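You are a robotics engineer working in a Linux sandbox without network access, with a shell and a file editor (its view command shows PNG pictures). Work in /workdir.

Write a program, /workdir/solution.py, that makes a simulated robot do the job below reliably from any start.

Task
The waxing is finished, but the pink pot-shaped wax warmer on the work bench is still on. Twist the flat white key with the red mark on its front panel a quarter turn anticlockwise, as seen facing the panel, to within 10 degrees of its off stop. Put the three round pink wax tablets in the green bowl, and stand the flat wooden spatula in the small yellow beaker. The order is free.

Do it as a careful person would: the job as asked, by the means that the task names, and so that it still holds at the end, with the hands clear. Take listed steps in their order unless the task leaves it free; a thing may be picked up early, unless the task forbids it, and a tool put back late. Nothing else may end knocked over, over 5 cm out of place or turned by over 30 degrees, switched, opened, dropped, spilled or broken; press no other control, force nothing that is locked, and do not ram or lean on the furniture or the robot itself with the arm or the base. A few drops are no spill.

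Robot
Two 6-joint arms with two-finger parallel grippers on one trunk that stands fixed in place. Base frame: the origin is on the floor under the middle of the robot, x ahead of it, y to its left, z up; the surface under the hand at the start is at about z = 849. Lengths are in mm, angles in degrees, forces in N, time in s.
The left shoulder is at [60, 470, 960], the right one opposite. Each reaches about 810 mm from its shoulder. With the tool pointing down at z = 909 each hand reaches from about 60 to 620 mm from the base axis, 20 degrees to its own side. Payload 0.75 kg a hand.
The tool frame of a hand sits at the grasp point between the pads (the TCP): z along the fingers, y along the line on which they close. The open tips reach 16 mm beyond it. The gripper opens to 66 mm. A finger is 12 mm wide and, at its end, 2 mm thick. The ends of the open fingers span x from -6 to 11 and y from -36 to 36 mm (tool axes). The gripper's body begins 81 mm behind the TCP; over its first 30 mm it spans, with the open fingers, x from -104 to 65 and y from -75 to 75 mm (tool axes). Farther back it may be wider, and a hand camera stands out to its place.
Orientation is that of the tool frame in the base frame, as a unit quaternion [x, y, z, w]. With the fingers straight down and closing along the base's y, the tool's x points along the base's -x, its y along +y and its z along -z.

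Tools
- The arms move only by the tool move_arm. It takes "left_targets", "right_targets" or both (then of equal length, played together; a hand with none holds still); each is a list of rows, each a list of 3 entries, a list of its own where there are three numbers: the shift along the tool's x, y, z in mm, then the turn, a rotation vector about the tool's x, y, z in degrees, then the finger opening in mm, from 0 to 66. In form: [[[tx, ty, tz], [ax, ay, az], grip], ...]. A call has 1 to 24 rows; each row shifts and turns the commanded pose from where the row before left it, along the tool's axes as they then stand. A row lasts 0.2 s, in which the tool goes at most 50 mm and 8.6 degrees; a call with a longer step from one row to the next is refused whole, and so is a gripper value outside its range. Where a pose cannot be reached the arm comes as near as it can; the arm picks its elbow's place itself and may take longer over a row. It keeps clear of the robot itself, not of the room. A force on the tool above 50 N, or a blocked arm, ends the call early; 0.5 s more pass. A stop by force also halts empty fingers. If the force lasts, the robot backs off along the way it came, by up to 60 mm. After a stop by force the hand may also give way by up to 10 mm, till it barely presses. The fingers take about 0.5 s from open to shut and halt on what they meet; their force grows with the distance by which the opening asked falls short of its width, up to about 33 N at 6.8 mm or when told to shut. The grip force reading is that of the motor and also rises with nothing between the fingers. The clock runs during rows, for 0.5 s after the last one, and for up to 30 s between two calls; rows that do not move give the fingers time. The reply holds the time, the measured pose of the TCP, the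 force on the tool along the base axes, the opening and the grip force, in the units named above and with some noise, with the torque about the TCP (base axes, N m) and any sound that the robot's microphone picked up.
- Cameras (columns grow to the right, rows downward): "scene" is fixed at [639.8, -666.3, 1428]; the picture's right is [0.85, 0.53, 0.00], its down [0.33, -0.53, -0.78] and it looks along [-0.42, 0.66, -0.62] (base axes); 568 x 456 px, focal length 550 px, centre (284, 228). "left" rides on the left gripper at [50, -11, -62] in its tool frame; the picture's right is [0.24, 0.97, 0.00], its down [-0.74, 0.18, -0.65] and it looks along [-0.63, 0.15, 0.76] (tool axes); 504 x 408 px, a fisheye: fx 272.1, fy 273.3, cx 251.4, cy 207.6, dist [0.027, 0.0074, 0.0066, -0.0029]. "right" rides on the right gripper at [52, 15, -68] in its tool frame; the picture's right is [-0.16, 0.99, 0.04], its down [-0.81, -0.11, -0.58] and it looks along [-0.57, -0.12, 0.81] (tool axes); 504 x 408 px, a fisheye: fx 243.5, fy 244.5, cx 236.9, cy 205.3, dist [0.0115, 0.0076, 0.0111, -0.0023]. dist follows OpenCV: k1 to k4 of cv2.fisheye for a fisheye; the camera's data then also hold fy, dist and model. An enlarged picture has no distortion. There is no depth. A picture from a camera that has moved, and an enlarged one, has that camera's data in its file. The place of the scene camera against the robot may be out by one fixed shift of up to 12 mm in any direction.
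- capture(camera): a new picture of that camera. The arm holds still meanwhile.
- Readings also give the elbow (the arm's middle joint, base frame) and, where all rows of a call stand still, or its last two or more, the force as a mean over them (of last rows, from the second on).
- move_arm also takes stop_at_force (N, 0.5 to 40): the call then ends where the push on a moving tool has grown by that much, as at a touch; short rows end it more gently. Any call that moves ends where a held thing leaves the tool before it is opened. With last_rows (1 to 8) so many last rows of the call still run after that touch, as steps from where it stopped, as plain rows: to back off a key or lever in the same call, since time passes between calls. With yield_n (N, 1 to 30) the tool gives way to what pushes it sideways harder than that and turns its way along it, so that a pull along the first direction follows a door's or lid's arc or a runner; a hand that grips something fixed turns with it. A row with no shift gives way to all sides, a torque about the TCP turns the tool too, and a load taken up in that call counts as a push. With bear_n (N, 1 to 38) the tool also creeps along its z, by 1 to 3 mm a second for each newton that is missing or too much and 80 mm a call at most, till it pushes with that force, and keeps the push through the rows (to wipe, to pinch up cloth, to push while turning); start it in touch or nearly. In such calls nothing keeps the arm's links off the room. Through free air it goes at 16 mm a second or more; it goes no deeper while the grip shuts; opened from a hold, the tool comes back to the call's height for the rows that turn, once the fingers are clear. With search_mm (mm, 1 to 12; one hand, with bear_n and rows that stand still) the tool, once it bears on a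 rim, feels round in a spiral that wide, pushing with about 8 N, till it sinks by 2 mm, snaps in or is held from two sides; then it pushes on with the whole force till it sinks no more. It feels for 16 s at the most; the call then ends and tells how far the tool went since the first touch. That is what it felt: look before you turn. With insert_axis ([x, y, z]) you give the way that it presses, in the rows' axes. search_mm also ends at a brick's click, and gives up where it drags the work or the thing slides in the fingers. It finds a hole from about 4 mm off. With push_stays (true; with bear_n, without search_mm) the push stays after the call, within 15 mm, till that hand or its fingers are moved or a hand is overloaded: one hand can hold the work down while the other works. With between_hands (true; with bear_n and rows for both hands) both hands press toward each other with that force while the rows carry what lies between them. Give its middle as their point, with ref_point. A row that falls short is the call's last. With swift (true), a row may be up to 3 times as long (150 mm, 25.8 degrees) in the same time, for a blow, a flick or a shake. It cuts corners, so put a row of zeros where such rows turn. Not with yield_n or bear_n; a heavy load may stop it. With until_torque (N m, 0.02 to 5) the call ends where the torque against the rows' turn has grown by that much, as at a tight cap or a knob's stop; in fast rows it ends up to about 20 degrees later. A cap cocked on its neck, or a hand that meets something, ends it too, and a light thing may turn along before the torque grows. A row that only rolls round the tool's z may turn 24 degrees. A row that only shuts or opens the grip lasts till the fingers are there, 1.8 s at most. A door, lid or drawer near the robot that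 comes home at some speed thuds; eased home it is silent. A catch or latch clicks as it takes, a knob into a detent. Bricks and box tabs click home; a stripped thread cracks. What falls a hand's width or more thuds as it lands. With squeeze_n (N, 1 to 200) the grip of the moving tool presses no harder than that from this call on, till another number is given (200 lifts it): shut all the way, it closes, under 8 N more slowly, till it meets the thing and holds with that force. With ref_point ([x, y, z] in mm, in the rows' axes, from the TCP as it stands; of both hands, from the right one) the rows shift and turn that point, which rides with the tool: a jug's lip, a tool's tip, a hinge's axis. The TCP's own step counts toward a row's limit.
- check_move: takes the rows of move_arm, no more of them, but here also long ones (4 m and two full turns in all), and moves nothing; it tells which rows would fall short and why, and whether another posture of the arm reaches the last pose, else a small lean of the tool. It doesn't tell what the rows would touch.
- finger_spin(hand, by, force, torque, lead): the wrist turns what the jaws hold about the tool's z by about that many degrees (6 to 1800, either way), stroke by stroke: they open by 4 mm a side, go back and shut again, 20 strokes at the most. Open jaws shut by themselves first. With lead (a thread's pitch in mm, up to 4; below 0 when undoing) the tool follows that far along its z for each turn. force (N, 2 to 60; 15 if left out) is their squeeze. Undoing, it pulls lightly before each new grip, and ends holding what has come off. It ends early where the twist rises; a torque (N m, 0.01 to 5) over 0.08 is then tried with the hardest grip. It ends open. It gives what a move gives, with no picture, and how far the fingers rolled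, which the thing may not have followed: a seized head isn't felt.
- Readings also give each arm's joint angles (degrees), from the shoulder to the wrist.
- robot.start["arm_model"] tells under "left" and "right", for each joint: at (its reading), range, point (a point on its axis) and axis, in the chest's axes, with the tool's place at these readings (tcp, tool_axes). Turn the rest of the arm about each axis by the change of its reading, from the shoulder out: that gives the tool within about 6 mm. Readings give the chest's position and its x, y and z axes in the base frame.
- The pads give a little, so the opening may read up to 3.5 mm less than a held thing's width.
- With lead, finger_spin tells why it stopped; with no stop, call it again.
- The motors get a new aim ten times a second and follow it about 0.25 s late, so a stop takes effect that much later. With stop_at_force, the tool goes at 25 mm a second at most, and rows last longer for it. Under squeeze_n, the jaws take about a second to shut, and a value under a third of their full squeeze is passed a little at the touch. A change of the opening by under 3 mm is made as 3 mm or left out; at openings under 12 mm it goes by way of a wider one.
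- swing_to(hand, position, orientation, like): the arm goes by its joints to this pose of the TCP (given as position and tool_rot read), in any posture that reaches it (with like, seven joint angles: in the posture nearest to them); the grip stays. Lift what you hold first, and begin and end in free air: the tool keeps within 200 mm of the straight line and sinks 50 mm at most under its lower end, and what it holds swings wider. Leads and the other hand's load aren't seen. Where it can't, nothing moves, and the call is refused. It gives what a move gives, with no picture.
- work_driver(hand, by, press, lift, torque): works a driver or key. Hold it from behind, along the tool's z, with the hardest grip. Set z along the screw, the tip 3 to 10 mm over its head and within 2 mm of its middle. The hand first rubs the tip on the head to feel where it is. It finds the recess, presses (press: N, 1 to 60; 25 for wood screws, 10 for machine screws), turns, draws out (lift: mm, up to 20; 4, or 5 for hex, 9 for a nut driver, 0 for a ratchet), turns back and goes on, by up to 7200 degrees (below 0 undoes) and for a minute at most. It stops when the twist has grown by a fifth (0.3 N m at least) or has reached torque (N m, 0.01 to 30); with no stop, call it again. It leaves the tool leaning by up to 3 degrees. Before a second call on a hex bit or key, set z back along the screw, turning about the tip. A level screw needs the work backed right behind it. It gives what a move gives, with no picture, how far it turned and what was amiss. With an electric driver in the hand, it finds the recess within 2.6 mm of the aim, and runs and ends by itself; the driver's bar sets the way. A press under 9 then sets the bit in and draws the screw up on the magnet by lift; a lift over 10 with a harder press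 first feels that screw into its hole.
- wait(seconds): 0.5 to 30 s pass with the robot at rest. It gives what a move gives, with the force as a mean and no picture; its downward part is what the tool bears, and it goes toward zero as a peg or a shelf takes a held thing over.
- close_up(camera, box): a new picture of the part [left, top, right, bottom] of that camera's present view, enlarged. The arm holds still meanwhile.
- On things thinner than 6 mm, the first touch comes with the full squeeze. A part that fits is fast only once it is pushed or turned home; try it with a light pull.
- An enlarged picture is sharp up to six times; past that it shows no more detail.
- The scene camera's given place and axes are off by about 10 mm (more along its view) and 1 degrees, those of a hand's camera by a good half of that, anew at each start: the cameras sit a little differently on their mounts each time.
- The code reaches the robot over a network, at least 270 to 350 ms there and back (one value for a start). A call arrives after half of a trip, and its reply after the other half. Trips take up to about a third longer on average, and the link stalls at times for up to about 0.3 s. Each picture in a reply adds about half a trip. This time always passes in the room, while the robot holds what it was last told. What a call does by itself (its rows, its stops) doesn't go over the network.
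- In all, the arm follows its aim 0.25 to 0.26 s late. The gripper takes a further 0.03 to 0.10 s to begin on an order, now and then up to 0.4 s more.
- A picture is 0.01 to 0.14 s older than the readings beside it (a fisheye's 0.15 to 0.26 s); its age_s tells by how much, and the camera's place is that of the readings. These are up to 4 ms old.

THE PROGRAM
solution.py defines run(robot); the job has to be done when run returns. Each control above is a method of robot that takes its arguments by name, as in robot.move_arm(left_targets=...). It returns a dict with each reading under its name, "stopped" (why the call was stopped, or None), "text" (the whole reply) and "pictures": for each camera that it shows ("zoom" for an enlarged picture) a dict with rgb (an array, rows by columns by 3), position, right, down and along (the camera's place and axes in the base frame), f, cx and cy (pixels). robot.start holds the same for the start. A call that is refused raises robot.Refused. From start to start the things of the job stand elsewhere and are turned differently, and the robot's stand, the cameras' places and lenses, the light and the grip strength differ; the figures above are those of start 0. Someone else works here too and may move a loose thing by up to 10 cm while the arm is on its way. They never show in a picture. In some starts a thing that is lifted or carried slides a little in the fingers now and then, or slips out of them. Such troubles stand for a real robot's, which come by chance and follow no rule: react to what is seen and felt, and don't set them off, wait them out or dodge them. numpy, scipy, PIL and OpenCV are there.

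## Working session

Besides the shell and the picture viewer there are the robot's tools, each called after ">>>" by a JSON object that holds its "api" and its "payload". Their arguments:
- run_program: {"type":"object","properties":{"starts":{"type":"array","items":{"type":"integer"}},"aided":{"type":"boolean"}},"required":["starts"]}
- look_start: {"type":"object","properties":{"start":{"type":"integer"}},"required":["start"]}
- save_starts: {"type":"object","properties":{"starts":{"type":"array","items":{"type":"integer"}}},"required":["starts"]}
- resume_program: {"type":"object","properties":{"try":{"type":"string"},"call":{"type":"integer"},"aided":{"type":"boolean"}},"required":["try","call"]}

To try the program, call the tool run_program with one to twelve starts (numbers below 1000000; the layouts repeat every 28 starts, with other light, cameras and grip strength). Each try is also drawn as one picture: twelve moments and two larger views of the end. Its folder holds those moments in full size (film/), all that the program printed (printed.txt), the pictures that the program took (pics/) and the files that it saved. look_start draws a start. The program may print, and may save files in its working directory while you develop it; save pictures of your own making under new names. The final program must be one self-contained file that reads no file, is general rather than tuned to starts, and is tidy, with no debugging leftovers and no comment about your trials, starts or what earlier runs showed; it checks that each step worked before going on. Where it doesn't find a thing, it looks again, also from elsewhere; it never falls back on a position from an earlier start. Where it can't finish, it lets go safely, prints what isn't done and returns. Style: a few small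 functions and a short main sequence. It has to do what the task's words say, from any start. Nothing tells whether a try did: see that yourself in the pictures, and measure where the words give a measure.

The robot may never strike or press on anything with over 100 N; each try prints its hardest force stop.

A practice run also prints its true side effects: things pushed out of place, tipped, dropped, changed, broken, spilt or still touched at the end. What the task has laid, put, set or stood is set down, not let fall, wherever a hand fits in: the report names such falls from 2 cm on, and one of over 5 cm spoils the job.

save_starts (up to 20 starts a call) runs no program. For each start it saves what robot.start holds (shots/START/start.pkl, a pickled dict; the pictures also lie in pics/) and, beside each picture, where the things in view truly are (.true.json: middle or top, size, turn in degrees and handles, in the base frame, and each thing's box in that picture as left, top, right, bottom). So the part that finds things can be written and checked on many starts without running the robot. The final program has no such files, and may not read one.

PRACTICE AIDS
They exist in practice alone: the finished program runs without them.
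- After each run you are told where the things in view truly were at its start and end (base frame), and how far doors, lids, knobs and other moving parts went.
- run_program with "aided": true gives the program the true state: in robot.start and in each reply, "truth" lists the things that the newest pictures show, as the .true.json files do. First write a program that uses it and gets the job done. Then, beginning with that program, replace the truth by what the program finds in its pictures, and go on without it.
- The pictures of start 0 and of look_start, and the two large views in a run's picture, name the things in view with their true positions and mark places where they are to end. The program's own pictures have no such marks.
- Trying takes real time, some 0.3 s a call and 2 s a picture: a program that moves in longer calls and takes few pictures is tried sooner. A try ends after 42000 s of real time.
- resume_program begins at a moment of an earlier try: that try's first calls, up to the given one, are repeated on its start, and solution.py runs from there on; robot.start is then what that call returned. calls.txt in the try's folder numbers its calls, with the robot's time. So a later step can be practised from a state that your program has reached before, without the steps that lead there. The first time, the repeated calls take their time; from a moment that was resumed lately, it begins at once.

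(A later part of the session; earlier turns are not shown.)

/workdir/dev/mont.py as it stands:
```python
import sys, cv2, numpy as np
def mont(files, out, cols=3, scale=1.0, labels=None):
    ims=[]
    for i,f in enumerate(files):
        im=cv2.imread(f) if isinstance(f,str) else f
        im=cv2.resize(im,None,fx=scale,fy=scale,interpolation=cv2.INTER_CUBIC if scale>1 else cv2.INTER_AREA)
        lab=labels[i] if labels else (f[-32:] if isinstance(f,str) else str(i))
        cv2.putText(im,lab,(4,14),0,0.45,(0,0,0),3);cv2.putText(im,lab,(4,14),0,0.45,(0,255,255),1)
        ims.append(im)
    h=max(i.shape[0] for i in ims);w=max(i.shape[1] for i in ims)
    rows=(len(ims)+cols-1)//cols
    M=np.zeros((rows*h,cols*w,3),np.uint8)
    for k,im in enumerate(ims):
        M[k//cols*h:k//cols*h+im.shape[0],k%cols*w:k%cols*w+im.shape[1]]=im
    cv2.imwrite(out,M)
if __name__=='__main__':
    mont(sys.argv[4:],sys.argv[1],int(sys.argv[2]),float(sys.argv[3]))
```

```bash
cd /workdir; cat > dev/core0.py <<'E'
import numpy as np, cv2, pickle
from scipy.spatial.transform import Rotation
np.set_printoptions(precision=1,suppress=True,linewidth=200)

def turn(axes, angles):
    return Rotation.from_euler(axes, angles, degrees=True).as_matrix()
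def spin(v):
    return Rotation.from_rotvec(v, degrees=True).as_matrix()
def rotvec(m):
    return Rotation.from_matrix(m).as_rotvec(degrees=True)
def pose(position, rotation=np.eye(3)):
    out = np.eye(4); out[:3, :3], out[:3, 3] = rotation, position
    return out
inv=np.linalg.inv; norm=np.linalg.norm

class Arm:
    def __init__(self, robot, name):
        self.robot, self.name, self.reading = robot, name, robot.start
        model = robot.start["arm_model"][name]
        joints = np.array(model["point"])[[1, 3, 5]]
        self.links = norm(np.diff(np.vstack([joints, model["tcp"]]), axis=0), axis=1)
        self.shoulder = joints[0] + robot.start["chest position"]
        self.side = np.sign(self.shoulder[1])
        self.offsets = np.zeros(6)
        self.grip = 66
    def forward(self, q):
        upper, fore = turn("ZY", q[:2]), turn("ZY", [q[0], q[1] + q[2]])
        hand = fore @ turn("ZYZ", q[3:])
        return pose(self.shoulder + self.links @ [upper[:, 2], fore[:, 2], hand[:, 2]], hand)
    def inverse(self, tool):
        upper, fore, hand = self.links
        wrist = tool[:3, 3] - hand * tool[:3, 2] - self.shoulder
        elbow = np.arccos(np.clip((wrist @ wrist - upper**2 - fore**2) / (2 * upper * fore), -1, 1))
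        lift = np.arccos(wrist[2] / norm(wrist)) - np.arctan2(fore * np.sin(elbow), upper + fore * np.cos(elbow))
        q = np.degrees([np.arctan2(wrist[1], wrist[0]), lift, elbow])
        rest = turn("ZY", [q[0], q[1] + q[2]]).T @ tool[:3, :3]
        return np.r_[q, Rotation.from_matrix(rest).as_euler("ZYZ", degrees=True)]
    def read(self, key): return np.array(self.reading[f"{self.name}_{key}"])
    def joints(self):
        return self.inverse(pose(self.read("position"), Rotation.from_quat(self.read("tool_rot")).as_matrix()))
    def tool(self): return self.forward(self.joints() + self.offsets)
    def play(self, path, **options):
        poses = [self.forward(q) for q in path]
        steps = [inv(a) @ b for a, b in zip(poses, poses[1:])]
        rows = [[s[:3, 3].tolist(), rotvec(s[:3, :3]).tolist(), self.grip] for s in steps]
        for first in range(0, len(rows), 24):
            self.reading = self.robot.move_arm(**{self.name + "_targets": rows[first:first + 24]}, **options)
            if self.reading["stopped"]: return False
        return True
    def swing(self, goal, pace=1.0, **options):
        start, end = self.joints(), self.inverse(goal) - self.offsets
        probe = [self.forward(q) for q in np.linspace(start, end, 11)]
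        steps = [inv(a) @ b for a, b in zip(probe, probe[1:])]
        count = 10 * max(max(norm(s[:3, 3]) / 40, norm(rotvec(s[:3, :3])) / 7.5) for s in steps) / pace
        return self.play(np.linspace(start, end, int(count) + 2), **options)
    def settle(self, goal, n=6, tol=0.7):
        o=[]
        for _ in range(n):
            e=inv(goal)@self.tool();o.append((round(float(norm(e[:3,3])),1),round(float(norm(rotvec(e[:3,:3]))),1)))
            if o[-1][0]<tol: break
            self.swing(goal)
        print('settle',o)
    def look(self):
        self.play([self.joints()]*2)
        p=self.robot.capture(camera=self.name)["pictures"][self.name]
        return p

class Logged:
    def __init__(s,robot): s.r=robot;s.start=robot.start;s.Refused=robot.Refused;s.log=[('start',{},robot.start)]
    def __getattr__(s,n):
        def f(**kw):
            o=getattr(s.r,n)(**kw);s.log.append((n,kw,o))
            x={a:b for a,b in o.items() if not a.startswith(('left_','right_','chest','text','truth','time','pict','taken')) and 'allow' not in a and b}
            if x and n!='close_up': print('   [%d]'%(len(s.log)-1),n,x)
            return o
        return f
def run(robot):
    r=Logged(robot)
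    try: main(r)
    finally: pickle.dump(r.log,open('log.pkl','wb'))
E
cat > dev/exp2.py <<'E'
SURVEY=[(260,330,1100,0,0,0),(400,300,1080,-40,0,10),(430,190,1040,-25,28,-10),(390,140,1070,10,5,5),(330,30,1040,-10,25,20),(240,60,1080,-35,-5,0),(260,200,1030,30,10,-15),(330,230,1110,-20,20,25)]
def posture(arm,x,y,z,yaw,lean,side):
    return pose([x,y*arm.side,z],turn('ZXY',[yaw*arm.side,-side*arm.side,180-lean]))
def main(robot):
    arms=[Arm(robot,'left'),Arm(robot,'right')]
    for a in arms: a.swing(posture(a,280,440,1130,0,0,0))
    for a in arms:
        for s in SURVEY:
            a.swing(posture(a,*s));a.look()
        T={}
        for n,kw,o in robot.log:
            for x in o.get('truth',[]):
                if 'centre' in x: T[x['name']]=x
        if 'wax warmer dial' in T:
            d=np.array(T['wax warmer dial']['centre'])
            goals=[]
            for el in (50,35):
                R=turn('ZY',[-20*a.side,90+el]);goals.append(pose(d-R[:,2]*(110 if el==50 else 90)+[0,0,25],R))
            for n in (('wax tablet','mask bowl') if a.side>0 else ('wooden spatula','rinse beaker')):
                c=np.array(T[n]['centre']);c[2]=d[2]+(50 if n[0]=='w' else 90)
                v=c-a.shoulder;R=turn('ZY',[np.degrees(np.arctan2(v[1],v[0])),180-np.clip((norm(v[:2])-540)/3.3,0,35)])
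                goals.append(pose(c-R[:,2]*20,R))
            for i,g in enumerate(goals):
                if a.inverse(g)[2]<20: continue
                a.swing(g);a.settle(g);a.look()
                if i<2: robot.close_up(camera=a.name,box=[150,20,370,240])
        a.swing(posture(a,300,200,1080,0,0,0))
        a.swing(posture(a,280,440,1130,0,0,0))
E
cat dev/core0.py dev/exp2.py > solution.py; python3 - <<'E'
import pickle,types
from solution import *
r=types.SimpleNamespace(start=pickle.load(open('shots/0/start.pkl','rb')))
a=Arm(r,'left')
for s in SURVEY+[(280,440,1130,0,0,0)]:
    g=posture(a,*s);print(a.inverse(g),g[:3,2]*100)
E
```

```text
[-35.  -10.   92.7   0.   97.4 -35. ] [   0.    0. -100.]
[-21.6  17.2  68.1  -9.6  97.8  17.4] [-11.2 -13.3 -98.5]
[-44.6  16.1  81.7  20.5  59.7 -23.9] [ 49.   -5.9 -87. ]
[-45.6  28.3  54.3   1.3  90.5 -55.7] [ 10.1  -7.  -99.2]
[-61.5  22.3  74.    9.9  53.4 -59.8] [ 36.2 -37.9 -85.2]
[-65.2  33.7  43.9  -2.6 106.7 -30.8] [ -7.1   5.  -99.6]
[-59.5  16.5  79.9  10.2  98.4 -88. ] [  2.3  30.8 -95.1]
[-31.4  -5.   92.1 -20.3  68.3 -12.4] [ 18.6 -49.  -85.2]
[ -7.8 -13.1  89.3   0.  103.8  -7.8] [   0.    0. -100.]
```

>>> {"api": "run_program", "payload": {"starts": [7,1,2], "aided": true}}

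```text
start 7: the program ran to its end; ended at 164 s after 129 calls; force stops 0; side effects: none; picture: runs/004_start7/film.png
truly, at the start (base frame, mm): wax warmer dial middle [576.0, -20.0, 887.0], turned to 90.0 degrees (shut 0.0, open 180.0); wax tablet middle [330.0, 104.0, 849.0], turned -108.0 degrees; mask bowl middle [317.0, 214.0, 870.0], turned -8.0 degrees; wax tablet middle [299.0, -10.0, 849.0], turned 114.0 degrees; wax tablet middle [412.0, -19.0, 849.0], turned 19.0 degrees; wooden spatula middle [335.0, -281.0, 844.0], turned 39.0 degrees; rinse beaker top [445.0, -136.0, 847.0], turned -135.0 degrees; rinse beaker middle [445.0, -136.0, 885.0], turned -135.0 degrees; lid middle [516.0, -267.0, 911.0], turned -75.0 degrees; bath salt jar middle [516.0, -267.0, 879.0], turned -75.0 degrees; comb middle [538.0, 245.0, 845.0], turned -88.0 degrees; face steamer switch middle [582.0, -208.0, 877.0], turned to -12.0 degrees (shut -12.0, open 12.0); steamer mask middle [663.0, -222.0, 1006.0], turned -94.0 degrees; uv steriliser start button middle [631.0, 136.0, 932.0], slid to -0.0 (shut 0.0, open 2.0); nail tip holder middle [488.0, -403.0, 854.0], turned -50.0 degrees; toothbrush middle [585.0, 229.0, 850.0], turned -96.0 degrees
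truly, at the end (base frame, mm): wax warmer dial middle [576.0, -20.0, 887.0], turned to 90.0 degrees (shut 0.0, open 180.0); wax tablet middle [330.0, 104.0, 849.0], turned -108.0 degrees; mask bowl middle [317.0, 214.0, 870.0], turned -8.0 degrees; wax tablet middle [299.0, -10.0, 849.0], turned 114.0 degrees; wax tablet middle [412.0, -19.0, 849.0], turned 19.0 degrees; wooden spatula middle [335.0, -281.0, 844.0], turned 39.0 degrees; rinse beaker top [445.0, -136.0, 847.0], turned -135.0 degrees; nail tip holder middle [488.0, -403.0, 854.0], turned -50.0 degrees; lid middle [516.0, -267.0, 911.0], turned -75.0 degrees; heated roller middle [495.0, -601.0, 872.0], turned -94.0 degrees; bath salt jar middle [516.0, -267.0, 879.0], turned -75.0 degrees; nail lamp start button middle [619.0, -420.0, 936.0], slid to -0.0 (shut 0.0, open 2.0); heated roller middle [491.0, -651.0, 872.0], turned -94.0 degrees; scaled tap aerator middle [577.0, 456.0, 849.0], turned -94.0 degrees; mouth guard middle [578.0, 395.0, 849.0], turned -94.0 degrees; ultrasonic cleaner start button middle [625.0, 417.0, 901.0], slid to -0.0 (shut 0.0, open 2.0)
truly, parts that move: wax warmer dial turns from 0 (shut) to 180 (open) degrees: 90 at the start, 90 to 90 on the way, 90 at the end; face steamer switch turns from -12 (shut) to 12 (open) degrees: -12 at the start, -12 to -12 on the way, -12 at the end; uv steriliser start button slides from 0 (shut) to 2 (open) mm: -0 at the start, -0 to -0 on the way, -0 at the end; nail lamp start button slides from 0 (shut) to 2 (open) mm: -0 at the start, -0 to -0 on the way, -0 at the end; ultrasonic cleaner start button slides from 0 (shut) to 2 (open) mm: -0 at the start, -0 to -0 on the way, -0 at the end; uv steriliser lid turns from 0 (shut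) to 105 (open) degrees: -0 at the start, -0 to -0 on the way, -0 at the end
settle [(10.2, 0.4), (1.4, 0.3), (1.4, 0.3), (1.5, 0.3), (2.8, 0.7), (0.5, 0.4)]
settle [(23.2, 2.2), (2.0, 0.6), (3.4, 0.5), (1.8, 0.3), (6.4, 0.5), (6.8, 0.7)]
settle [(6.2, 1.1), (0.7, 0.5), (1.0, 0.3), (1.0, 0.3), (1.7, 0.4), (0.8, 0.3)]
settle [(5.9, 0.4), (2.1, 0.3), (3.4, 0.6), (2.4, 0.5), (2.7, 0.3), (2.9, 0.7)]
settle [(8.8, 0.6), (2.1, 0.5), (3.0, 0.4), (2.4, 0.3), (3.5, 0.4), (3.6, 0.7)]
settle [(9.7, 1.5), (0.9, 0.6), (4.0, 0.7), (1.6, 0.3), (2.5, 0.4), (3.3, 0.5)]
settle [(6.4, 1.0), (1.2, 0.3), (1.5, 0.4), (2.1, 0.4), (1.7, 0.3), (1.8, 0.3)]
settle [(4.0, 0.8), (1.6, 0.3), (1.8, 0.3), (2.3, 0.2), (2.3, 0.2), (4.5, 0.7)]

start 1: the program ran to its end; ended at 142 s after 110 calls; force stops 0; side effects: none; picture: runs/004_start1/film.png
truly, at the start (base frame, mm): wax warmer dial middle [620.0, 58.0, 891.0], turned to 90.0 degrees (shut 0.0, open 180.0); wax tablet middle [494.0, 118.0, 853.0], turned 110.0 degrees; mask bowl middle [393.0, 306.0, 875.0], turned -92.0 degrees; wax tablet middle [407.0, 93.0, 853.0], turned -157.0 degrees; wax tablet middle [507.0, 18.0, 853.0], turned -11.0 degrees; wooden spatula middle [385.0, -9.0, 848.0], turned -105.0 degrees; rinse beaker top [476.0, -294.0, 851.0], turned 91.0 degrees; rinse beaker middle [476.0, -294.0, 889.0], turned 91.0 degrees; lid middle [587.0, -190.0, 915.0], turned -89.0 degrees; bath salt jar middle [587.0, -190.0, 883.0], turned -89.0 degrees; comb middle [550.0, 293.0, 849.0], turned -86.0 degrees; face steamer switch middle [658.0, -126.0, 881.0], turned to -12.0 degrees (shut -12.0, open 12.0); uv steriliser start button middle [648.0, 222.0, 936.0], slid to -0.0 (shut 0.0, open 2.0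)
truly, at the end (base frame, mm): wax warmer dial middle [620.0, 58.0, 891.0], turned to 90.0 degrees (shut 0.0, open 180.0); wax tablet middle [494.0, 118.0, 853.0], turned 110.0 degrees; mask bowl middle [393.0, 306.0, 875.0], turned -92.0 degrees; wax tablet middle [407.0, 93.0, 853.0], turned -157.0 degrees; wax tablet middle [507.0, 18.0, 853.0], turned -11.0 degrees; wooden spatula middle [385.0, -9.0, 848.0], turned -105.0 degrees; rinse beaker top [476.0, -294.0, 851.0], turned 91.0 degrees; rinse beaker middle [476.0, -294.0, 889.0], turned 91.0 degrees; scaled tap aerator middle [540.0, 528.0, 853.0], turned -84.0 degrees; ultrasonic cleaner start button middle [594.0, 498.0, 905.0], slid to -0.0 (shut 0.0, open 2.0); mouth guard middle [552.0, 468.0, 853.0], turned -84.0 degrees; silver bracelet middle [533.0, 597.0, 852.0], turned -84.0 degrees; comb middle [550.0, 293.0, 849.0], turned -86.0 degrees; toothbrush middle [588.0, 317.0, 854.0], turned -86.0 degrees; ultrasonic cleaner lid middle [672.0, 551.0, 963.0], turned to -0.0 degrees (shut 0.0, open 105.0); heated roller middle [641.0, -528.0, 876.0], turned -84.0 degrees
truly, parts that move: wax warmer dial turns from 0 (shut) to 180 (open) degrees: 90 at the start, 90 to 90 on the way, 90 at the end; face steamer switch turns from -12 (shut) to 12 (open) degrees: -12 at the start, -12 to -12 on the way, -12 at the end; uv steriliser start button slides from 0 (shut) to 2 (open) mm: -0 at the start, -0 to -0 on the way, -0 at the end; ultrasonic cleaner start button slides from 0 (shut) to 2 (open) mm: -0 at the start, -0 to -0 on the way, -0 at the end; ultrasonic cleaner lid turns from 0 (shut) to 105 (open) degrees: -0 at the start, -0 to -0 on the way, -0 at the end; uv steriliser lid turns from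 0 (shut) to 105 (open) degrees: -0 at the start, -0 to -0 on the way, -0 at the end; nail lamp start button slides from 0 (shut) to 2 (open) mm: -0 at the start, -0 to -0 on the way, -0 at the end
settle [(10.7, 0.3), (2.7, 0.3), (2.2, 0.4), (2.0, 0.3), (1.8, 0.2), (2.2, 0.4)]
settle [(9.8, 1.2), (0.6, 0.6)]
settle [(20.7, 2.1), (2.2, 0.5), (2.0, 0.5), (10.2, 0.7), (10.4, 0.8), (8.0, 0.9)]
settle [(10.8, 2.4), (3.1, 0.7), (4.0, 0.5), (3.0, 0.4), (2.0, 0.5), (0.7, 0.3)]
settle [(10.4, 0.3), (1.8, 0.4), (2.8, 0.4), (5.8, 0.2), (7.4, 0.9), (4.5, 0.6)]
settle [(6.0, 0.9), (0.6, 0.1)]
settle [(5.0, 1.8), (2.0, 0.6), (3.4, 0.4), (1.1, 0.3), (2.4, 0.3), (2.4, 0.3)]

start 2: the program ran to its end; ended at 150 s after 120 calls; force stops 0; side effects: none; picture: runs/004_start2/film.png
truly, at the start (base frame, mm): wax warmer dial middle [623.0, 61.0, 899.0], turned to 90.0 degrees (shut 0.0, open 180.0); wax tablet middle [537.0, 183.0, 861.0], turned 119.0 degrees; mask bowl middle [341.0, 317.0, 882.0], turned 46.0 degrees; wax tablet middle [308.0, 149.0, 861.0], turned 56.0 degrees; wax tablet middle [395.0, 27.0, 861.0], turned -110.0 degrees; wooden spatula middle [517.0, -47.0, 856.0], turned -14.0 degrees; rinse beaker top [395.0, -246.0, 859.0], turned -111.0 degrees; rinse beaker middle [395.0, -246.0, 897.0], turned -111.0 degrees; comb middle [547.0, 316.0, 857.0], turned -84.0 degrees; lid middle [589.0, -222.0, 923.0], turned -32.0 degrees; uv steriliser start button middle [651.0, 225.0, 944.0], slid to -0.0 (shut 0.0, open 2.0); toothbrush middle [588.0, 307.0, 862.0], turned -81.0 degrees; bath salt jar middle [589.0, -222.0, 891.0], turned -32.0 degrees; face steamer switch middle [661.0, -123.0, 889.0], turned to -12.0 degrees (shut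 -12.0, open 12.0)
truly, at the end (base frame, mm): wax warmer dial middle [623.0, 61.0, 899.0], turned to 90.0 degrees (shut 0.0, open 180.0); wax tablet middle [537.0, 183.0, 861.0], turned 119.0 degrees; mask bowl middle [341.0, 317.0, 882.0], turned 46.0 degrees; wax tablet middle [308.0, 149.0, 861.0], turned 56.0 degrees; wax tablet middle [395.0, 27.0, 861.0], turned -110.0 degrees; wooden spatula middle [517.0, -47.0, 856.0], turned -14.0 degrees; rinse beaker top [395.0, -246.0, 859.0], turned -111.0 degrees; rinse beaker middle [395.0, -246.0, 897.0], turned -111.0 degrees; mouth guard middle [555.0, 471.0, 861.0], turned -84.0 degrees; scaled tap aerator middle [544.0, 531.0, 861.0], turned -84.0 degrees; ultrasonic cleaner start button middle [598.0, 501.0, 913.0], slid to -0.0 (shut 0.0, open 2.0); comb middle [547.0, 316.0, 857.0], turned -84.0 degrees; silver bracelet middle [538.0, 600.0, 860.0], turned -84.0 degrees; toothbrush middle [588.0, 307.0, 862.0], turned -81.0 degrees; lid middle [589.0, -222.0, 923.0], turned -32.0 degrees; ultrasonic cleaner lid middle [676.0, 553.0, 971.0], turned to -0.0 degrees (shut 0.0, open 105.0)
truly, parts that move: wax warmer dial turns from 0 (shut) to 180 (open) degrees: 90 at the start, 90 to 90 on the way, 90 at the end; uv steriliser start button slides from 0 (shut) to 2 (open) mm: -0 at the start, -0 to -0 on the way, -0 at the end; face steamer switch turns from -12 (shut) to 12 (open) degrees: -12 at the start, -12 to -12 on the way, -12 at the end; ultrasonic cleaner start button slides from 0 (shut) to 2 (open) mm: -0 at the start, -0 to -0 on the way, -0 at the end; uv steriliser lid turns from 0 (shut) to 105 (open) degrees: -0 at the start, -0 to -0 on the way, -0 at the end; nail lamp start button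 slides from 0 (shut) to 2 (open) mm: -0 at the start, -0 to -0 on the way, -0 at the end; ultrasonic cleaner lid turns from 0 (shut) to 105 (open) degrees: -0 at the start, -0 to -0 on the way, -0 at the end
settle [(7.9, 0.5), (2.6, 0.7), (2.4, 0.7), (2.8, 0.4), (3.6, 0.2), (4.4, 0.5)]
settle [(13.9, 1.2), (1.4, 0.5), (1.7, 0.3), (2.5, 0.4), (1.9, 0.3), (3.3, 0.6)]
settle [(10.6, 1.6), (3.1, 0.5), (1.0, 0.5), (1.3, 0.2), (1.5, 0.3), (2.2, 0.5)]
settle [(8.0, 1.0), (1.4, 0.6), (2.8, 0.3), (2.9, 0.2), (2.5, 0.3), (2.4, 0.4)]
settle [(10.9, 0.1), (2.0, 0.4), (2.7, 0.6), (5.4, 0.4), (5.8, 0.5), (5.5, 0.6)]
settle [(5.3, 0.4), (1.2, 0.5), (1.6, 0.5), (1.8, 0.2), (2.3, 0.4), (6.5, 0.7)]
settle [(3.9, 0.5), (1.7, 0.5), (1.1, 0.3), (2.2, 0.5), (0.9, 0.3), (0.9, 0.3)]
```

```bash
cd /workdir; cat > dev/jl.py <<'E'
import pickle,types,sys
sys.path.insert(0,'dev')
from core0 import *
np.set_printoptions(precision=2,suppress=True,linewidth=200,formatter={'float':'{:6.2f}'.format})
L=pickle.load(open(sys.argv[1]+'/log.pkl','rb'))
h=sys.argv[2]
a=Arm(types.SimpleNamespace(start=L[0][2]),h)
C=a.tool();q0=a.joints();c0=q0
for i,(n,kw,o) in enumerate(L):
    if h+'_targets' in kw and n=='move_arm':
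        for r in kw[h+'_targets']: C=C@pose(r[0],spin(r[1]))
        a.reading=o;q=a.joints();c=a.inverse(C)
        if int(sys.argv[3])<=i<=int(sys.argv[4]): print(i,'%2d'%len(kw[h+'_targets']),'dc',c-c0,'dq',q-q0,'lag',c-q)
        q0=q;c0=c
E
python3 dev/jl.py runs/004_start1 left 24 66
```

```text
24 10 dc [ 28.62 -23.07  12.07 -30.60 -29.47  75.20] dq [ 29.39 -23.12  12.05 -30.88 -29.04  75.66] lag [ -0.58  -1.09   0.14   0.51  -0.32  -0.73]
25  1 dc [  0.00   0.00  -0.00  -0.00   0.00   0.00] dq [ -0.03  -0.05   0.10   0.07  -0.19  -0.11] lag [ -0.55  -1.04   0.04   0.44  -0.14  -0.62]
27  8 dc [-12.28  48.30 -39.33  40.64 -20.22 -19.22] dq [-12.86  47.14 -39.38  40.19 -19.35 -19.49] lag [  0.03   0.12   0.10   0.89  -1.01  -0.35]
28  1 dc [  0.35   1.09  -0.03   0.23  -1.12   0.15] dq [  0.14   1.27  -0.32   0.38  -1.25  -0.13] lag [  0.23  -0.06   0.39   0.74  -0.88  -0.08]
29  1 dc [  0.20  -0.22   0.37  -0.15   0.09   0.27] dq [  0.23   0.00  -0.01   0.16  -0.04   0.17] lag [  0.21  -0.27   0.77   0.43  -0.74   0.03]
30  1 dc [ -0.03  -0.22   0.38  -0.31   0.13   0.10] dq [  0.07   0.03   0.04  -0.14   0.03   0.11] lag [  0.11  -0.52   1.11   0.26  -0.64   0.02]
31  1 dc [ -0.10  -0.25   0.34  -0.17   0.11  -0.01] dq [ -0.03  -0.06   0.31  -0.27   0.00  -0.08] lag [  0.04  -0.70   1.14   0.37  -0.53   0.10]
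32  1 dc [ -0.07  -0.19   0.04   0.11   0.11   0.07] dq [  0.04   0.05  -0.09  -0.37   0.15   0.59] lag [ -0.07  -0.94   1.26   0.85  -0.57  -0.42]
33  1 dc [ -0.11  -0.23   0.12   0.49  -0.04  -0.52] dq [  0.02  -0.02   0.52   0.52  -0.21  -0.20] lag [ -0.20  -1.15   0.86   0.81  -0.40  -0.74]
34  1 dc [ -0.00   0.00  -0.00   0.00   0.00  -0.00] dq [ -0.07  -0.03   0.23   0.13  -0.01  -0.16] lag [ -0.13  -1.12   0.64   0.69  -0.39  -0.58]
37  4 dc [ -1.83  -3.56  19.18  34.98 -22.69 -35.67] dq [ -1.92  -2.44  18.64  33.73 -22.36 -34.98] lag [ -0.04  -2.24   1.18   1.93  -0.72  -1.27]
38  1 dc [  0.08  -1.29   0.77   0.52  -0.74   0.02] dq [ -0.08  -1.32   0.91   1.46  -0.60  -0.44] lag [  0.12  -2.21   1.04   1.00  -0.86  -0.81]
39  1 dc [ -0.00   0.00   0.00   0.00   0.00  -0.00] dq [  0.06  -0.05   0.13  -0.03  -0.23   0.08] lag [  0.06  -2.16   0.91   1.02  -0.62  -0.88]
42  8 dc [ -0.80   9.18 -26.11 -55.88  30.67  67.46] dq [ -0.60   6.69 -24.93 -54.50  29.94  66.06] lag [ -0.14   0.33  -0.27  -0.36   0.11   0.51]
43  1 dc [ -0.15   2.79  -1.71  -0.27   0.99   0.14] dq [ -0.08   3.38  -2.96  -0.85   1.85   0.62] lag [ -0.20  -0.26   0.98   0.22  -0.75   0.03]
44  1 dc [ -0.05  -0.58   1.24   0.56  -0.86  -0.47] dq [  0.02   0.07  -0.06   0.08   0.05   0.11] lag [ -0.28  -0.90   2.29   0.71  -1.66  -0.55]
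45  1 dc [ -0.08  -0.63   1.27   0.50  -0.89  -0.60] dq [  0.02   0.02   1.85   0.32  -1.42  -0.51] lag [ -0.37  -1.55   1.70   0.88  -1.13  -0.64]
46  1 dc [ -0.11  -0.70  -0.49   0.16   0.49  -0.06] dq [ -0.13   0.01   0.00   0.47   0.02  -0.19] lag [ -0.35  -2.27   1.21   0.58  -0.66  -0.51]
47  1 dc [  0.03  -0.71  -0.51  -0.31   0.47   0.14] dq [ -0.01  -0.37   0.12  -0.02   0.34  -0.11] lag [ -0.31  -2.61   0.59   0.28  -0.52  -0.26]
48  1 dc [  0.04  -0.34  -0.63  -0.30   0.13   0.25] dq [ -0.09  -0.17  -0.86  -0.00   0.51  -0.04] lag [ -0.18  -2.79   0.82  -0.02  -0.89   0.02]
49  1 dc [ -0.00  -0.00   0.00   0.00  -0.00  -0.00] dq [  0.01  -0.16   0.16  -0.12  -0.16   0.21] lag [ -0.19  -2.63   0.66   0.11  -0.73  -0.19]
51  8 dc [ 19.77 -34.35  39.93  -1.19  23.40   0.82] dq [ 19.43 -35.06  38.88  -1.51  23.07   0.63] lag [  0.15  -1.92   1.71   0.43  -0.40   0.01]
52  1 dc [ -0.21   0.60   0.97   1.35   0.37  -0.57] dq [  0.10  -0.23   1.61   0.99   0.01  -0.07] lag [ -0.16  -1.08   1.07   0.79  -0.04  -0.49]
53  1 dc [ -0.31   0.83  -0.63   0.35   0.36  -0.48] dq [ -0.08  -0.04   0.01   0.46   0.13  -0.50] lag [ -0.40  -0.22   0.43   0.68   0.18  -0.48]
54  1 dc [ -0.23   0.86  -0.64  -0.11   0.23   0.02] dq [ -0.22   0.58  -0.54   0.04   0.79  -0.12] lag [ -0.41   0.06   0.33   0.53  -0.37  -0.34]
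55  1 dc [ -0.01   0.28  -0.12  -0.14  -0.55   0.13] dq [ -0.02   0.23  -0.09  -0.03  -0.02   0.21] lag [ -0.40   0.11   0.30   0.41  -0.90  -0.41]
56  1 dc [  0.01   0.05  -0.03  -0.12  -0.52  -0.07] dq [  0.05   0.04  -0.02  -0.32  -0.69   0.11] lag [ -0.44   0.12   0.29   0.61  -0.73  -0.59]
57  1 dc [ -0.04   0.01  -0.01   0.20   0.17  -0.19] dq [ -0.02   0.03  -0.06   0.05  -0.20  -0.14] lag [ -0.46   0.09   0.35   0.76  -0.37  -0.64]
58  1 dc [ -0.00   0.00   0.00  -0.00  -0.00  -0.00] dq [  0.00   0.00   0.00   0.00   0.00   0.00] lag [ -0.46   0.09   0.35   0.76  -0.37  -0.64]
60  5 dc [-22.29  -2.60 -11.61   0.05  14.87 -48.37] dq [-22.40  -1.23 -10.77   0.69  14.21 -48.42] lag [ -0.35  -1.27  -0.49   0.12   0.29  -0.59]
61  8 dc [ 42.15 -26.44  14.23  -1.58  10.67  41.66] dq [ 42.12 -26.97  13.41  -2.04  10.41  41.15] lag [ -0.32  -0.75   0.34   0.58   0.55  -0.09]
```

```bash
cd /workdir; cat > dev/vis0.py <<'E'
from core0 import *
from scipy.optimize import least_squares
from itertools import combinations
import types,sys,time
from mont import mont
def unit(v): return v/norm(v,axis=-1,keepdims=True)
def apply(T,P): return np.asarray(P)@T[:3,:3].T+T[:3,3]
def camera_pose(p):
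    return pose(p["position"], Rotation.from_matrix(np.column_stack([p["right"], p["down"], p["along"]])).as_matrix())
class View:
    def __init__(self, arm, picture):
        self.arm, self.rgb = arm, picture["rgb"]
        self.centre = np.array([picture["cx"], picture["cy"]])-CSH
        self.focal = np.array([picture["f"], picture.get("fy", picture["f"])])
        self.lens = np.r_[picture["dist"][::-1], 1] if "dist" in picture else None
        self.joints = arm.inverse(camera_pose(picture) @ inv(arm.bracket))
    def pose(self):
        return self.arm.forward(self.joints + self.arm.offsets+self.arm.sag(self.joints)) @ self.arm.mount
    def rays(self, pixels):
        flat = (np.asarray(pixels) - self.centre) / self.focal
        radius = norm(flat, axis=-1, keepdims=True) + 1e-9
        angle = np.arctan(radius)
        if self.lens is not None:
            for _ in range(8): angle = radius / np.polyval(self.lens, angle**2)
        return np.concatenate([flat / radius * np.sin(angle), np.cos(angle)], axis=-1)
    def project(self, points, camera=None):
        local = apply(inv(self.pose() if camera is None else camera), points)
        radius = norm(local[..., :2], axis=-1, keepdims=True) + 1e-9
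        angle = np.minimum(np.arctan2(radius, local[..., 2:]),1.5)
        reach = np.tan(angle) if self.lens is None else angle * np.polyval(self.lens, angle**2)
        return self.centre + self.focal * local[..., :2] * reach / radius
    def sample(self, points, image=None, camera=None):
        return cv2.remap(self.rgb if image is None else image, self.project(points, camera).astype(np.float32), None, cv2.INTER_LINEAR)
CSH=0.5
def grid(xs,ys,z):
    return np.stack(np.broadcast_arrays(xs[:,None],ys[None],z),-1).astype(float)
def fingertips(arm,views):
    bright=np.percentile([v.rgb.max(2) for v in views],70,axis=0).astype(np.float32)
    pts=grid(np.arange(30,-25,-.25),np.arange(-55,55,.25),16)
    im=cv2.GaussianBlur(views[0].sample(pts,bright,arm.bracket),(0,0),1)
    dark=im<.6*np.percentile(im,2)+.4*np.median(im)
    out=[]
    for sg in(-1,1):
        P=pts[dark&(pts[...,1]*sg>0)]
        out.append(P[P[:,0]>P[:,0].max()-.8].mean(0))
    arm.dbg=im
    return views[0].rays(views[0].project(np.array(out),arm.bracket))
SIFT=cv2.SIFT_create(1500,contrastThreshold=.012,enable_precise_upscale=True)
def features(v):
    g=cv2.cvtColor(v.rgb,cv2.COLOR_RGB2GRAY)
    dark=cv2.morphologyEx((g<45).astype(np.uint8),cv2.MORPH_OPEN,np.ones((9,9)))
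    k,d=SIFT.detectAndCompute(g,1-cv2.dilate(dark,np.ones((15,15))))
    return v.rays([x.pt for x in k]),np.sqrt(d/d.sum(1)[:,None])
def matches(views):
    F=[features(v) for v in views];out=[]
    for i,j in combinations(range(len(views)),2):
        m=np.array([(a.queryIdx,a.trainIdx) for a,b in cv2.BFMatcher().knnMatch(F[i][1],F[j][1],k=2) if a.distance<.75*b.distance])
        if len(m)<15: continue
        a,b=F[i][0][m[:,0]],F[j][0][m[:,1]]
        ok=cv2.findEssentialMat(a[:,:2]/a[:,2:],b[:,:2]/b[:,2:],np.eye(3),cv2.RANSAC,.999,.007)[1].ravel()>0
        ok&=norm(a-b,axis=1)>.01
        if ok.sum()>=12: out+=[(i,j,*x) for x in zip(a[ok],b[ok])]
    return [np.array(x) for x in zip(*out)]
TIP=np.array([[8,-34,16],[8,34,16.]])
def calibrate(arms,views,M,tipw=1,sag=0):
    I,J,A,B=M
    tips=[fingertips(a,[v for v in views if v.arm is a]) for a in arms]
    S=np.array([1,1,1.5,4,4,4,.5,.5,.5,4,4,4]+[sag]*3)
    def res(u):
        out=[u*PW]
        for a,v,t in zip(arms,u.reshape(2,-1)*S,tips):
            a.offsets=v[:6];a.mount=a.bracket@pose(v[9:12],spin(v[6:9]));a.v=v
            out.append((unit(apply(inv(a.mount),TIP))-t).ravel()*260*tipw)
        P=np.array([v.pose() for v in views])
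        a=np.einsum('nij,nj->ni',P[I,:3,:3],A);b=np.einsum('nij,nj->ni',P[J,:3,:3],B);t=P[I,:3,3]-P[J,:3,3]
        na,nb=np.cross(t,a),np.cross(t,b)
        e=(na*b).sum(1)/np.sqrt((na**2+nb**2).sum(1))*260
        res.e=e
        return np.concatenate(out+[np.sign(e)*np.sqrt(np.log1p((e/scale)**2))*scale/.6])
    u=np.zeros(2*len(S))
    for scale in(10,.8):
        r=least_squares(res,u,ftol=1e-5);u=r.x
    res(u);calibrate.sd=np.sqrt(np.diag(inv(r.jac.T@r.jac))).reshape(2,-1)*S
    return tips,np.median(abs(res.e))
PW=1
def load(run):
    L=pickle.load(open(run+'/log.pkl','rb'));r=types.SimpleNamespace(start=L[0][2])
    arms={n:Arm(r,n) for n in('left','right')}
    for n,a in arms.items():
        a.bracket=a.mount=inv(a.tool())@camera_pose(r.start['pictures'][n]);a.v=np.zeros(15)
        def sag(q,a=a):
            if not a.v[12:].any(): return 0
            s2,s3=np.sin(np.radians([q[1],q[1]+q[2]]));s5=np.sin(np.radians(q[1]+q[2]+q[4]))
            return np.array([0,a.v[12]*(s2+s3*.7+s5*.2-1),a.v[13]*(s3+.3*s5-1),0,a.v[14]*s5,0])
        a.sag=sag
    S=[];X=[];Z=[];T={}
    for n,kw,o in L:
        for x in o.get('truth',[]):
            if 'centre' in x: T[(x['name'],tuple(x['centre']))]=x
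        if n=='capture':
            a=arms[kw['camera']];v=View(a,o['pictures'][a.name]);(S if sum(w.arm is a for w in S)<8 else X).append(v)
        if n=='close_up': Z.append(View(arms[kw['camera']],o['pictures']['zoom']))
    return list(arms.values()),S,X,Z,list(T.values())
def tabfix(v,c):
    pts=grid(np.arange(-40,40,.5)+c[0],np.arange(-40,40,.5)+c[1],c[2]);lab=cv2.cvtColor(v.sample(pts),cv2.COLOR_RGB2LAB).astype(float)
    if (lab[...,0]<40).mean()>.01: return None
    g=cv2.GaussianBlur(lab[...,1]-lab[...,2],(0,0),2);m=g>(np.median(g)+np.percentile(g,92))/2
    if np.percentile(g,92)-np.median(g)<10: return None
    return pts[m].mean(0)
def meet(o,d):
    M=np.eye(3)-d[:,:,None]*d[:,None];P=np.linalg.solve(M.sum(0),np.einsum('nij,nj->i',M,o));return P,norm(np.einsum('nij,nj->ni',M,P-o),axis=1)
if __name__=='__main__':
  for run in sys.argv[1:]:
    arms,S,X,Z,T=load(run);t=time.time();M=matches(S);print(run,len(M[0]),'cross',((M[0]<8)&(M[1]>=8)).sum(),time.time()-t)
    for tipw,sag in((0,0),(3,0),(3,.5)):
        t=time.time();tips,e=calibrate(arms,S,M,tipw,sag);print(' tipw',tipw,'sag',sag,'med %.2f'%e,'t %.1f'%(time.time()-t))
        for a,tp in zip(arms,tips):
            d=tp@a.mount[:3,:3].T;c=a.mount[:3,3]
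            print('  ',a.v,(c+d*(16-c[2])/d[:,2:])[:,:2].ravel())
        for x in T:
            if x['name']=='wax tablet':
                c=np.array(x['centre']);O=[(v.pose()[:3,3],tabfix(v,c)) for v in S];O=[(o,unit(p-o)) for o,p in O if p is not None]
                P,r=meet(*map(np.array,zip(*O)))
                print('     tab',P-c,len(O),'%.1f'%np.median(r),'extra',' '.join(v.arm.name[0]+str((tabfix(v,P)-P)[:2]) for v in X if tabfix(v,P) is not None))
    print(calibrate.sd*10)
E
python3 dev/vis0.py runs/004_start{7,1,2}
```

```text
runs/004_start7 1347 cross 333 2.578061103820801
 tipw 0 sag 0 med 0.32 t 0.4
   [ 1.3 -0.1  0.4 -1.5  0.1  3.1 -0.5 -0.4 -0.2 -0.4 -2.5 -3.3  0.  -0.  -0. ] [ 10.2 -33.   10.9  34. ]
   [-2.9 -0.1 -0.2 10.2 -2.2 -2.5  0.4 -0.4 -0.3 -6.6 -3.9 -6.4  0.   0.   0. ] [  8.9 -35.9   8.2  33.1]
     tab [ 1.   4.9 -0.3] 10 1.4 extra r[ 3.3 -2.2]
     tab [ 2.3  7.3 -0.2] 6 1.5 extra 
     tab [ 2.5  8.1 -1.1] 9 1.4 extra r[ 2.4 -0.9]
 tipw 3 sag 0 med 0.33 t 0.5
   [ 1.2 -0.   0.2 -1.5  0.2  2.5 -0.5 -0.6  0.3 -1.2 -0.4 -3.4 -0.   0.   0. ] [  8.  -34.    8.1  34. ]
   [-2.9 -0.4 -0.  10.2 -2.3 -1.9  0.4 -0.3 -0.8 -5.1 -3.7 -5.4  0.   0.   0. ] [  8.1 -34.3   8.   34.2]
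     tab [1.4 3.9 1.6] 10 1.4 extra r[ 3.3 -1.1]
     tab [2.6 6.7 1.6] 6 1.7 extra 
     tab [2.4 7.5 1.5] 9 1.6 extra r[2.2 0. ]
 tipw 3 sag 0.5 med 0.29 t 0.4
   [ 1.  -0.3  0.5 -1.4  0.1  2.5 -0.5 -0.6  0.3 -1.2 -0.5 -3.3  0.1 -0.5  0.2] [  8.  -33.9   8.1  34. ]
   [-2.9 -1.5  1.2 10.2 -2.4 -1.9  0.4 -0.3 -0.8 -5.1 -3.7 -5.5  0.6 -0.1 -0.2] [  8.1 -34.3   8.   34.2]
     tab [-0.3  2.9  0.7] 10 1.2 extra r[ 1.7 -1.2]
     tab [0.4 4.6 0.6] 6 1.7 extra 
     tab [0.4 5.9 0.8] 9 1.3 extra r[ 1.3 -0.6]
[[0.5 1.2 1.6 0.3 0.8 1.7 0.4 0.9 1.4 1.9 1.1 2.4 0.6 3.1 1.2]
 [0.5 1.4 1.8 0.3 0.9 1.7 0.5 1.1 1.3 2.1 1.3 2.4 0.6 3.4 1.4]]
runs/004_start1 1595 cross 334 2.9047930240631104
 tipw 0 sag 0 med 0.22 t 0.4
   [-1.2 -0.2 -0.2  1.2 -1.5  1.5  0.2  0.5  0.2  7.1  5.4  0.6 -0.  -0.  -0. ] [  7.2 -34.    6.7  36.1]
   [-0.3 -0.2  0.1 -1.4  1.8 -0.3 -0.3 -0.  -0.   0.6  3.9  1.8  0.   0.   0. ] [  6.9 -34.8   7.5  35.3]
     tab [ 2.  -5.9  1.2] 8 0.4 extra r[0.  0.4]
     tab [ 1.8 -4.   0.5] 6 0.6 extra 
     tab [ 0.7 -6.6  1.6] 8 0.3 extra 
 tipw 3 sag 0 med 0.24 t 0.4
   [-1.2 -0.3  0.1  1.2 -1.7  1.8  0.2  0.7 -0.   6.2  3.9  1.9 -0.  -0.  -0. ] [  8.  -34.2   8.   34.4]
   [-0.2 -0.4  0.4 -1.4  1.6 -0.7 -0.3 -0.3  0.3  0.5  2.9  3.7  0.   0.   0. ] [  8.  -34.2   8.   34.1]
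     tab [ 0.9 -6.1 -0.5] 7 0.7 extra r[0.3 0.6]
     tab [ 0.9 -4.6 -1. ] 6 0.6 extra 
     tab [-0.3 -6.6 -0.3] 8 0.4 extra 
 tipw 3 sag 0.5 med 0.23 t 0.4
   [-1.1 -0.2  0.   1.2 -1.7  1.9  0.2  0.7 -0.   6.1  3.9  2.3  0.   0.4 -0. ] [  8.  -34.1   8.   34.2]
   [-0.3 -0.4  0.5 -1.4  1.5 -0.8 -0.3 -0.3  0.3  0.5  2.8  3.9  0.1 -0.2  0.2] [  8.  -34.1   8.   34.1]
     tab [ 2.1 -6.5 -1.9] 7 0.6 extra r[0.2 0.5]
     tab [ 2.  -4.8 -2.3] 6 0.7 extra 
     tab [ 0.8 -7.2 -1.5] 8 0.5 extra 
[[0.5 1.1 1.5 0.2 0.7 1.6 0.4 0.9 1.3 1.6 1.1 2.2 0.5 3.  1.1]
 [0.6 1.3 1.8 0.3 1.  1.6 0.3 1.  1.2 1.6 1.1 2.2 0.6 3.3 1.2]]
runs/004_start2 1807 cross 463 4.7072389125823975
 tipw 0 sag 0 med 0.34 t 0.6
   [ 0.8 -0.1  0.  -2.2 -1.2  1.1  0.1 -0.3 -0.2 -6.2  4.8 -2.1 -0.  -0.  -0. ] [  9.  -32.    8.6  36.8]
   [-1.5  0.2 -0.5  4.  -0.5  2.   0.1  0.   0.   2.4 -6.3  5.7  0.   0.   0. ] [  7.9 -34.6   8.8  33.9]
     tab [ 4.9 -0.2 -0.5] 9 0.7 extra l[-1.2  1. ]
     tab [ 5.9  4.2 -4.5] 2 0.2 extra 
     tab [ 5.6  0.3 -0.3] 8 0.8 extra 
 tipw 3 sag 0 med 0.34 t 0.5
   [ 0.7 -0.2  0.1 -2.2 -1.2  1.3  0.   0.1 -0.4 -9.   4.4 -1.4  0.   0.  -0. ] [  8.1 -34.    8.   34.3]
   [-1.6  0.1 -0.4  4.  -0.6  1.3  0.  -0.4  0.6  3.3 -6.1  6.4  0.   0.   0. ] [  8.  -34.1   8.1  34. ]
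     tab [ 4.6 -1.7 -0.1] 9 0.7 extra l[-1.8  1.4]
     tab [ 6.5  3.  -4. ] 2 0.0 extra 
     tab [ 5.5 -0.8  0.4] 8 1.1 extra 
 tipw 3 sag 0.5 med 0.32 t 0.5
   [ 0.6 -0.6  0.4 -2.1 -1.3  1.4  0.2  0.1 -0.3 -9.1  4.5 -1.   0.3  1.  -0.3] [  8.  -34.    8.   34.1]
   [-1.5 -0.4  0.3  4.  -0.7  1.3 -0.  -0.4  0.6  3.3 -6.1  6.3  0.3 -0.9  0.2] [  8.  -34.2   8.1  34. ]
     tab [ 3.5 -2.6  0.2] 9 0.4 extra l[-1.2  0.8]
     tab [ 4.8  0.5 -2.7] 3 0.4 extra 
     tab [ 4.3 -1.6  0.2] 8 0.5 extra 
[[0.5 1.5 1.8 0.3 0.9 1.5 0.5 1.  1.1 1.5 1.3 2.1 0.7 3.3 1.4]
 [0.5 1.2 1.5 0.3 0.8 1.5 0.3 0.9 1.2 1.6 0.9 2.1 0.5 2.7 1. ]]
```

```bash
cd /workdir; cat > dev/vis1.py <<'E'
import vis0
from vis0 import *
def cal(arms,views,M,extra,tipw=1):
    I,J,A,B=M
    tips=[fingertips(a,[v for v in views if v.arm is a]) for a in arms]
    S=np.array([1,1,1.5,4,4,4,.5,.5,.5,4,4,4]+[.5*('s' in extra)]*3+[3*('b' in extra)]*3+[.4*('t' in extra)]*2+[2*('l' in extra)]*3+[.01*('g' in extra)]*6+[.3*('p' in extra)]*6)+1e-9
    def res(u):
        out=[u]
        for a,v,t in zip(arms,u.reshape(2,-1)*S,tips):
            a.offsets=v[:6];a.mount=a.bracket@pose(v[9:12],spin(v[6:9]));a.v=v[:15];a.w=v;a.links=a.l0+v[20:23]
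            a.base=pose(a.shoulder+v[15:18],spin([*v[18:20],0]))@pose(-a.shoulder)
            out.append((unit(apply(inv(a.mount),TIP))-t).ravel()*260*tipw)
        P=np.array([v.pose() for v in views])
        a=np.einsum('nij,nj->ni',P[I,:3,:3],A);b=np.einsum('nij,nj->ni',P[J,:3,:3],B);t=P[I,:3,3]-P[J,:3,3]
        na,nb=np.cross(t,a),np.cross(t,b)
        e=(na*b).sum(1)/np.sqrt((na**2+nb**2).sum(1))*260
        res.e=e
        return np.concatenate(out+[np.sign(e)*np.sqrt(np.log1p((e/scale)**2))*scale/.6])
    u=np.zeros(2*len(S))
    for scale in(10,.8):
        r=least_squares(res,u,ftol=1e-5);u=r.x
    res(u);return r.cost,np.median(abs(res.e))
View.pose=lambda s:s.arm.base@s.arm.forward(s.joints+s.arm.offsets+s.arm.sag(s.joints)+s.arm.w[23:29]*(s.joints-[-45*s.arm.side,15,70,0,85,-40*s.arm.side])+s.arm.w[29:35]*s.dirn)@s.arm.mount
ims=[]
for run in sys.argv[1:]:
    arms,S,X,Z,T=load(run);V=S+X
    ims+=[z.rgb[::-1,::-1,::-1].copy() for z in Z[:3]]
    for a in arms:
        a.l0=a.links.copy();q=a.inverse(pose([280,440*a.side,1130],turn('y',180)))
        for v in V:
            if v.arm is a: v.dirn=np.sign(v.joints-q);q=v.joints
    M=matches(V);print(run)
    for ex in ('','s','b','t','l','g','p','sb','sbp','sbtlgp'):
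        print(ex,'%.0f %.3f'%cal(arms,V,M,ex),*[(a.w[12:]*np.r_[[1]*11,[100]*6,[10]*6])[abs(a.w[12:])>1e-7] for a in arms],end=' ')
        for x in T:
            if x['name']=='wax tablet':
                c=np.array(x['centre']);O=[(v.pose()[:3,3],tabfix(v,c)) for v in V];O=[(o,unit(p-o)) for o,p in O if p is not None]
                P,r=meet(*map(np.array,zip(*O)));print('tab',P-c,'%.1f'%np.median(r));break
mont(ims,'view/a.png',3,.9)
E
python3 dev/vis1.py runs/004_start{7,1,2}
```

```text
runs/004_start7
 1881 0.416 [] [] tab [3.5 5.1 0.5] 0.9
s 1822 0.371 [ 0.  -0.6  0.2] [ 0.6 -0.1 -0.3] tab [0.8 3.3 1. ] 1.0
b 1774 0.348 [-0.7  5.6 -2.9] [ 0.7 -5.6  2.9] tab [ 2.   7.8 -2.8] 0.5
t 1851 0.394 [ 0.5 -0.1] [0.3 0.1] tab [3.7 6.4 0.5] 1.1
l 1787 0.363 [-4.6 -4.  -1.1] [-2.9 -3.  -2.7] tab [-1.2  6.8 -1.4] 0.8
g 1801 0.350 [-0.2 -0.5 -0.5 -0.1 -0.1 -0.1] [-0.4  0.2 -0.7  0.1  0.  -0.2] tab [0.8 3.2 2. ] 0.8
p 1810 0.373 [ 0.2 -0.2 -0.4 -0.1  0.1  0.1] [-0.7 -0.2 -1.  -0.1  0.2 -0.6] tab [1.3 4.5 1.2] 0.9
sb 1752 0.330 [-0.1 -0.  -0.1 -0.8  4.8 -3. ] [ 0.4 -0.  -0.1  0.8 -4.8  3. ] tab [ 0.8  6.3 -1.6] 0.8
sbp 1722 0.305 [-0.1 -0.  -0.1 -0.7  5.2 -3.3  0.1 -0.1 -0.2 -0.  -0.1 -0.1] [ 0.1  0.3 -0.1  0.7 -5.2  3.3 -0.9 -0.  -0.5 -0.1  0.1 -0.7] tab [ 1.   7.  -1.7] 0.7
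sbtlgp 1684 0.280 [ 0.1  0.2 -0.3 -0.8  3.3 -2.1  0.1 -0.2 -0.2 -0.7 -2.3 -0.1 -0.4 -0.1  0.  -0.1 -0.  -0.  -0.2 -0.4  0.  -0.1 -0.2] [ 0.4 -0.5 -0.3  0.8 -3.3  2.1  0.5  0.2 -3.9  2.  -3.2 -0.7 -1.  -1.  -0.  -0.3 -0.2 -0.7 -0.1 -0.5  0.3 -0.7 -0.1] tab [-0.2  5.5  1.4] 0.8
runs/004_start1
 1530 0.250 [] [] tab [ 0.9 -6.1  1.3] 0.2
s 1523 0.242 [ 0.  -0.5  0.2] [ 0.1 -0.1  0.1] tab [ 0.7 -5.9  0.9] 0.3
b 1529 0.249 [-0.7 -0.6 -0.4] [0.7 0.6 0.4] tab [ 0.6 -5.4  1.7] 0.3
t 1530 0.245 [ 0.1 -0. ] [0. 0.] tab [ 1.  -5.9  1.2] 0.3
l 1521 0.253 [ 0.3  0.2 -2. ] [ 0.5  1.2 -1.7] tab [ 1.7 -5.4  2.6] 0.3
g 1509 0.237 [-0.1  0.2  0.2 -0.3 -0.  -0.1] [-0.2 -0.  -0.2 -0.4 -0.2 -0.2] tab [ 1.3 -6.9 -0.6] 0.5
p 1520 0.243 [-0.1  0.1  0.2 -0.3  0.  -0. ] [-0.4  0.1  0.1  0.   0.3 -0.2] tab [ 1.4 -6.7  1. ] 0.4
sb 1520 0.243 [ 0.1 -0.5  0.1 -0.7 -1.  -0.8] [ 0.1 -0.3  0.2  0.7  1.   0.8] tab [-0.  -5.2  1.6] 0.3
sbp 1508 0.233 [ 0.1 -0.6  0.2 -0.7 -0.8 -0.7  0.   0.1  0.1 -0.3 -0.   0.1] [ 0.1 -0.   0.1  0.7  0.8  0.7 -0.3  0.2  0.1 -0.1  0.3 -0.3] tab [ 0.6 -5.3  0.9] 0.4
sbtlgp 1493 0.235 [ 0.4 -0.3  0.1 -0.7 -0.5 -0.9  0.1  0.   0.8 -0.4 -1.3 -0.  -0.2  0.6 -0.3  0.  -0.  -0.1  0.1 -0.4 -0.1  0.2 -0.1] [-0.   0.1  0.   0.7  0.5  0.9  0.1 -0.   0.1  1.  -0.5 -0.5  0.  -0.1 -0.5 -0.2 -0.3 -0.   0.2  0.1  0.3  0.6  0.4] tab [ 0.8 -5.3  0.1] 0.5
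runs/004_start2
 2595 0.349 [] [] tab [ 5.7 -0.9  0.3] 0.7
s 2567 0.333 [ 0.   0.5 -0.2] [ 0.2 -1.5  0.4] tab [ 4.2 -2.3  1.8] 0.4
b 2555 0.335 [-0.3  4.1 -1.3] [ 0.3 -4.1  1.3] tab [4.3 1.1 0.5] 0.4
t 2585 0.350 [0.3 0.2] [ 0.1 -0.2] tab [ 5.7 -0.1  1.4] 0.7
l 2551 0.327 [-2.8 -1.6 -2.9] [-2.1 -3.4 -1.2] tab [ 1.1 -2.1  1.3] 0.3
g 2565 0.324 [ 0.4  0.3  0.1 -0.1  0.   0.2] [-0.  -0.  -0.3 -0.2 -0.  -0.1] tab [ 4.6 -0.4  0.3] 0.4
p 2573 0.332 [ 0.1 -0.2 -0.4 -0.2 -0.2  0.3] [-0.1  0.  -0.1  0.   0.3 -0.3] tab [ 4.6 -1.2  0.7] 0.6
sb 2540 0.318 [ 0.   0.6 -0.3 -0.4  3.4 -1.4] [ 0.1 -1.2  0.3  0.4 -3.4  1.4] tab [ 3.6 -0.2  1.6] 0.3
sbp 2537 0.315 [ 0.1  0.4 -0.2 -0.4  3.4 -1.3  0.2 -0.1 -0.2 -0.1 -0.4  0.1] [ 0.1 -1.1  0.3  0.4 -3.4  1.3 -0.   0.1  0.1 -0.1  0.  -0.2] tab [3.8 0.  1.3] 0.4
sbtlgp 2510 0.315 [ 0.5  0.4 -0.2 -0.3  2.7 -1.3  0.1  0.1 -1.1 -1.2 -2.6  0.3 -0.2  0.8 -0.2  0.3  0.1  0.2  0.1 -0.2  0.1 -0.1 -0.3] [ 0.2 -1.1  0.2  0.3 -2.7  1.3  0.3 -0.1 -0.3 -0.9 -0.6 -0.2 -0.3 -0.  -0.4 -0.2 -0.1 -0.   0.  -0.   0.1  0.  -0.1] tab [2.6 0.7 0.9] 0.5
```

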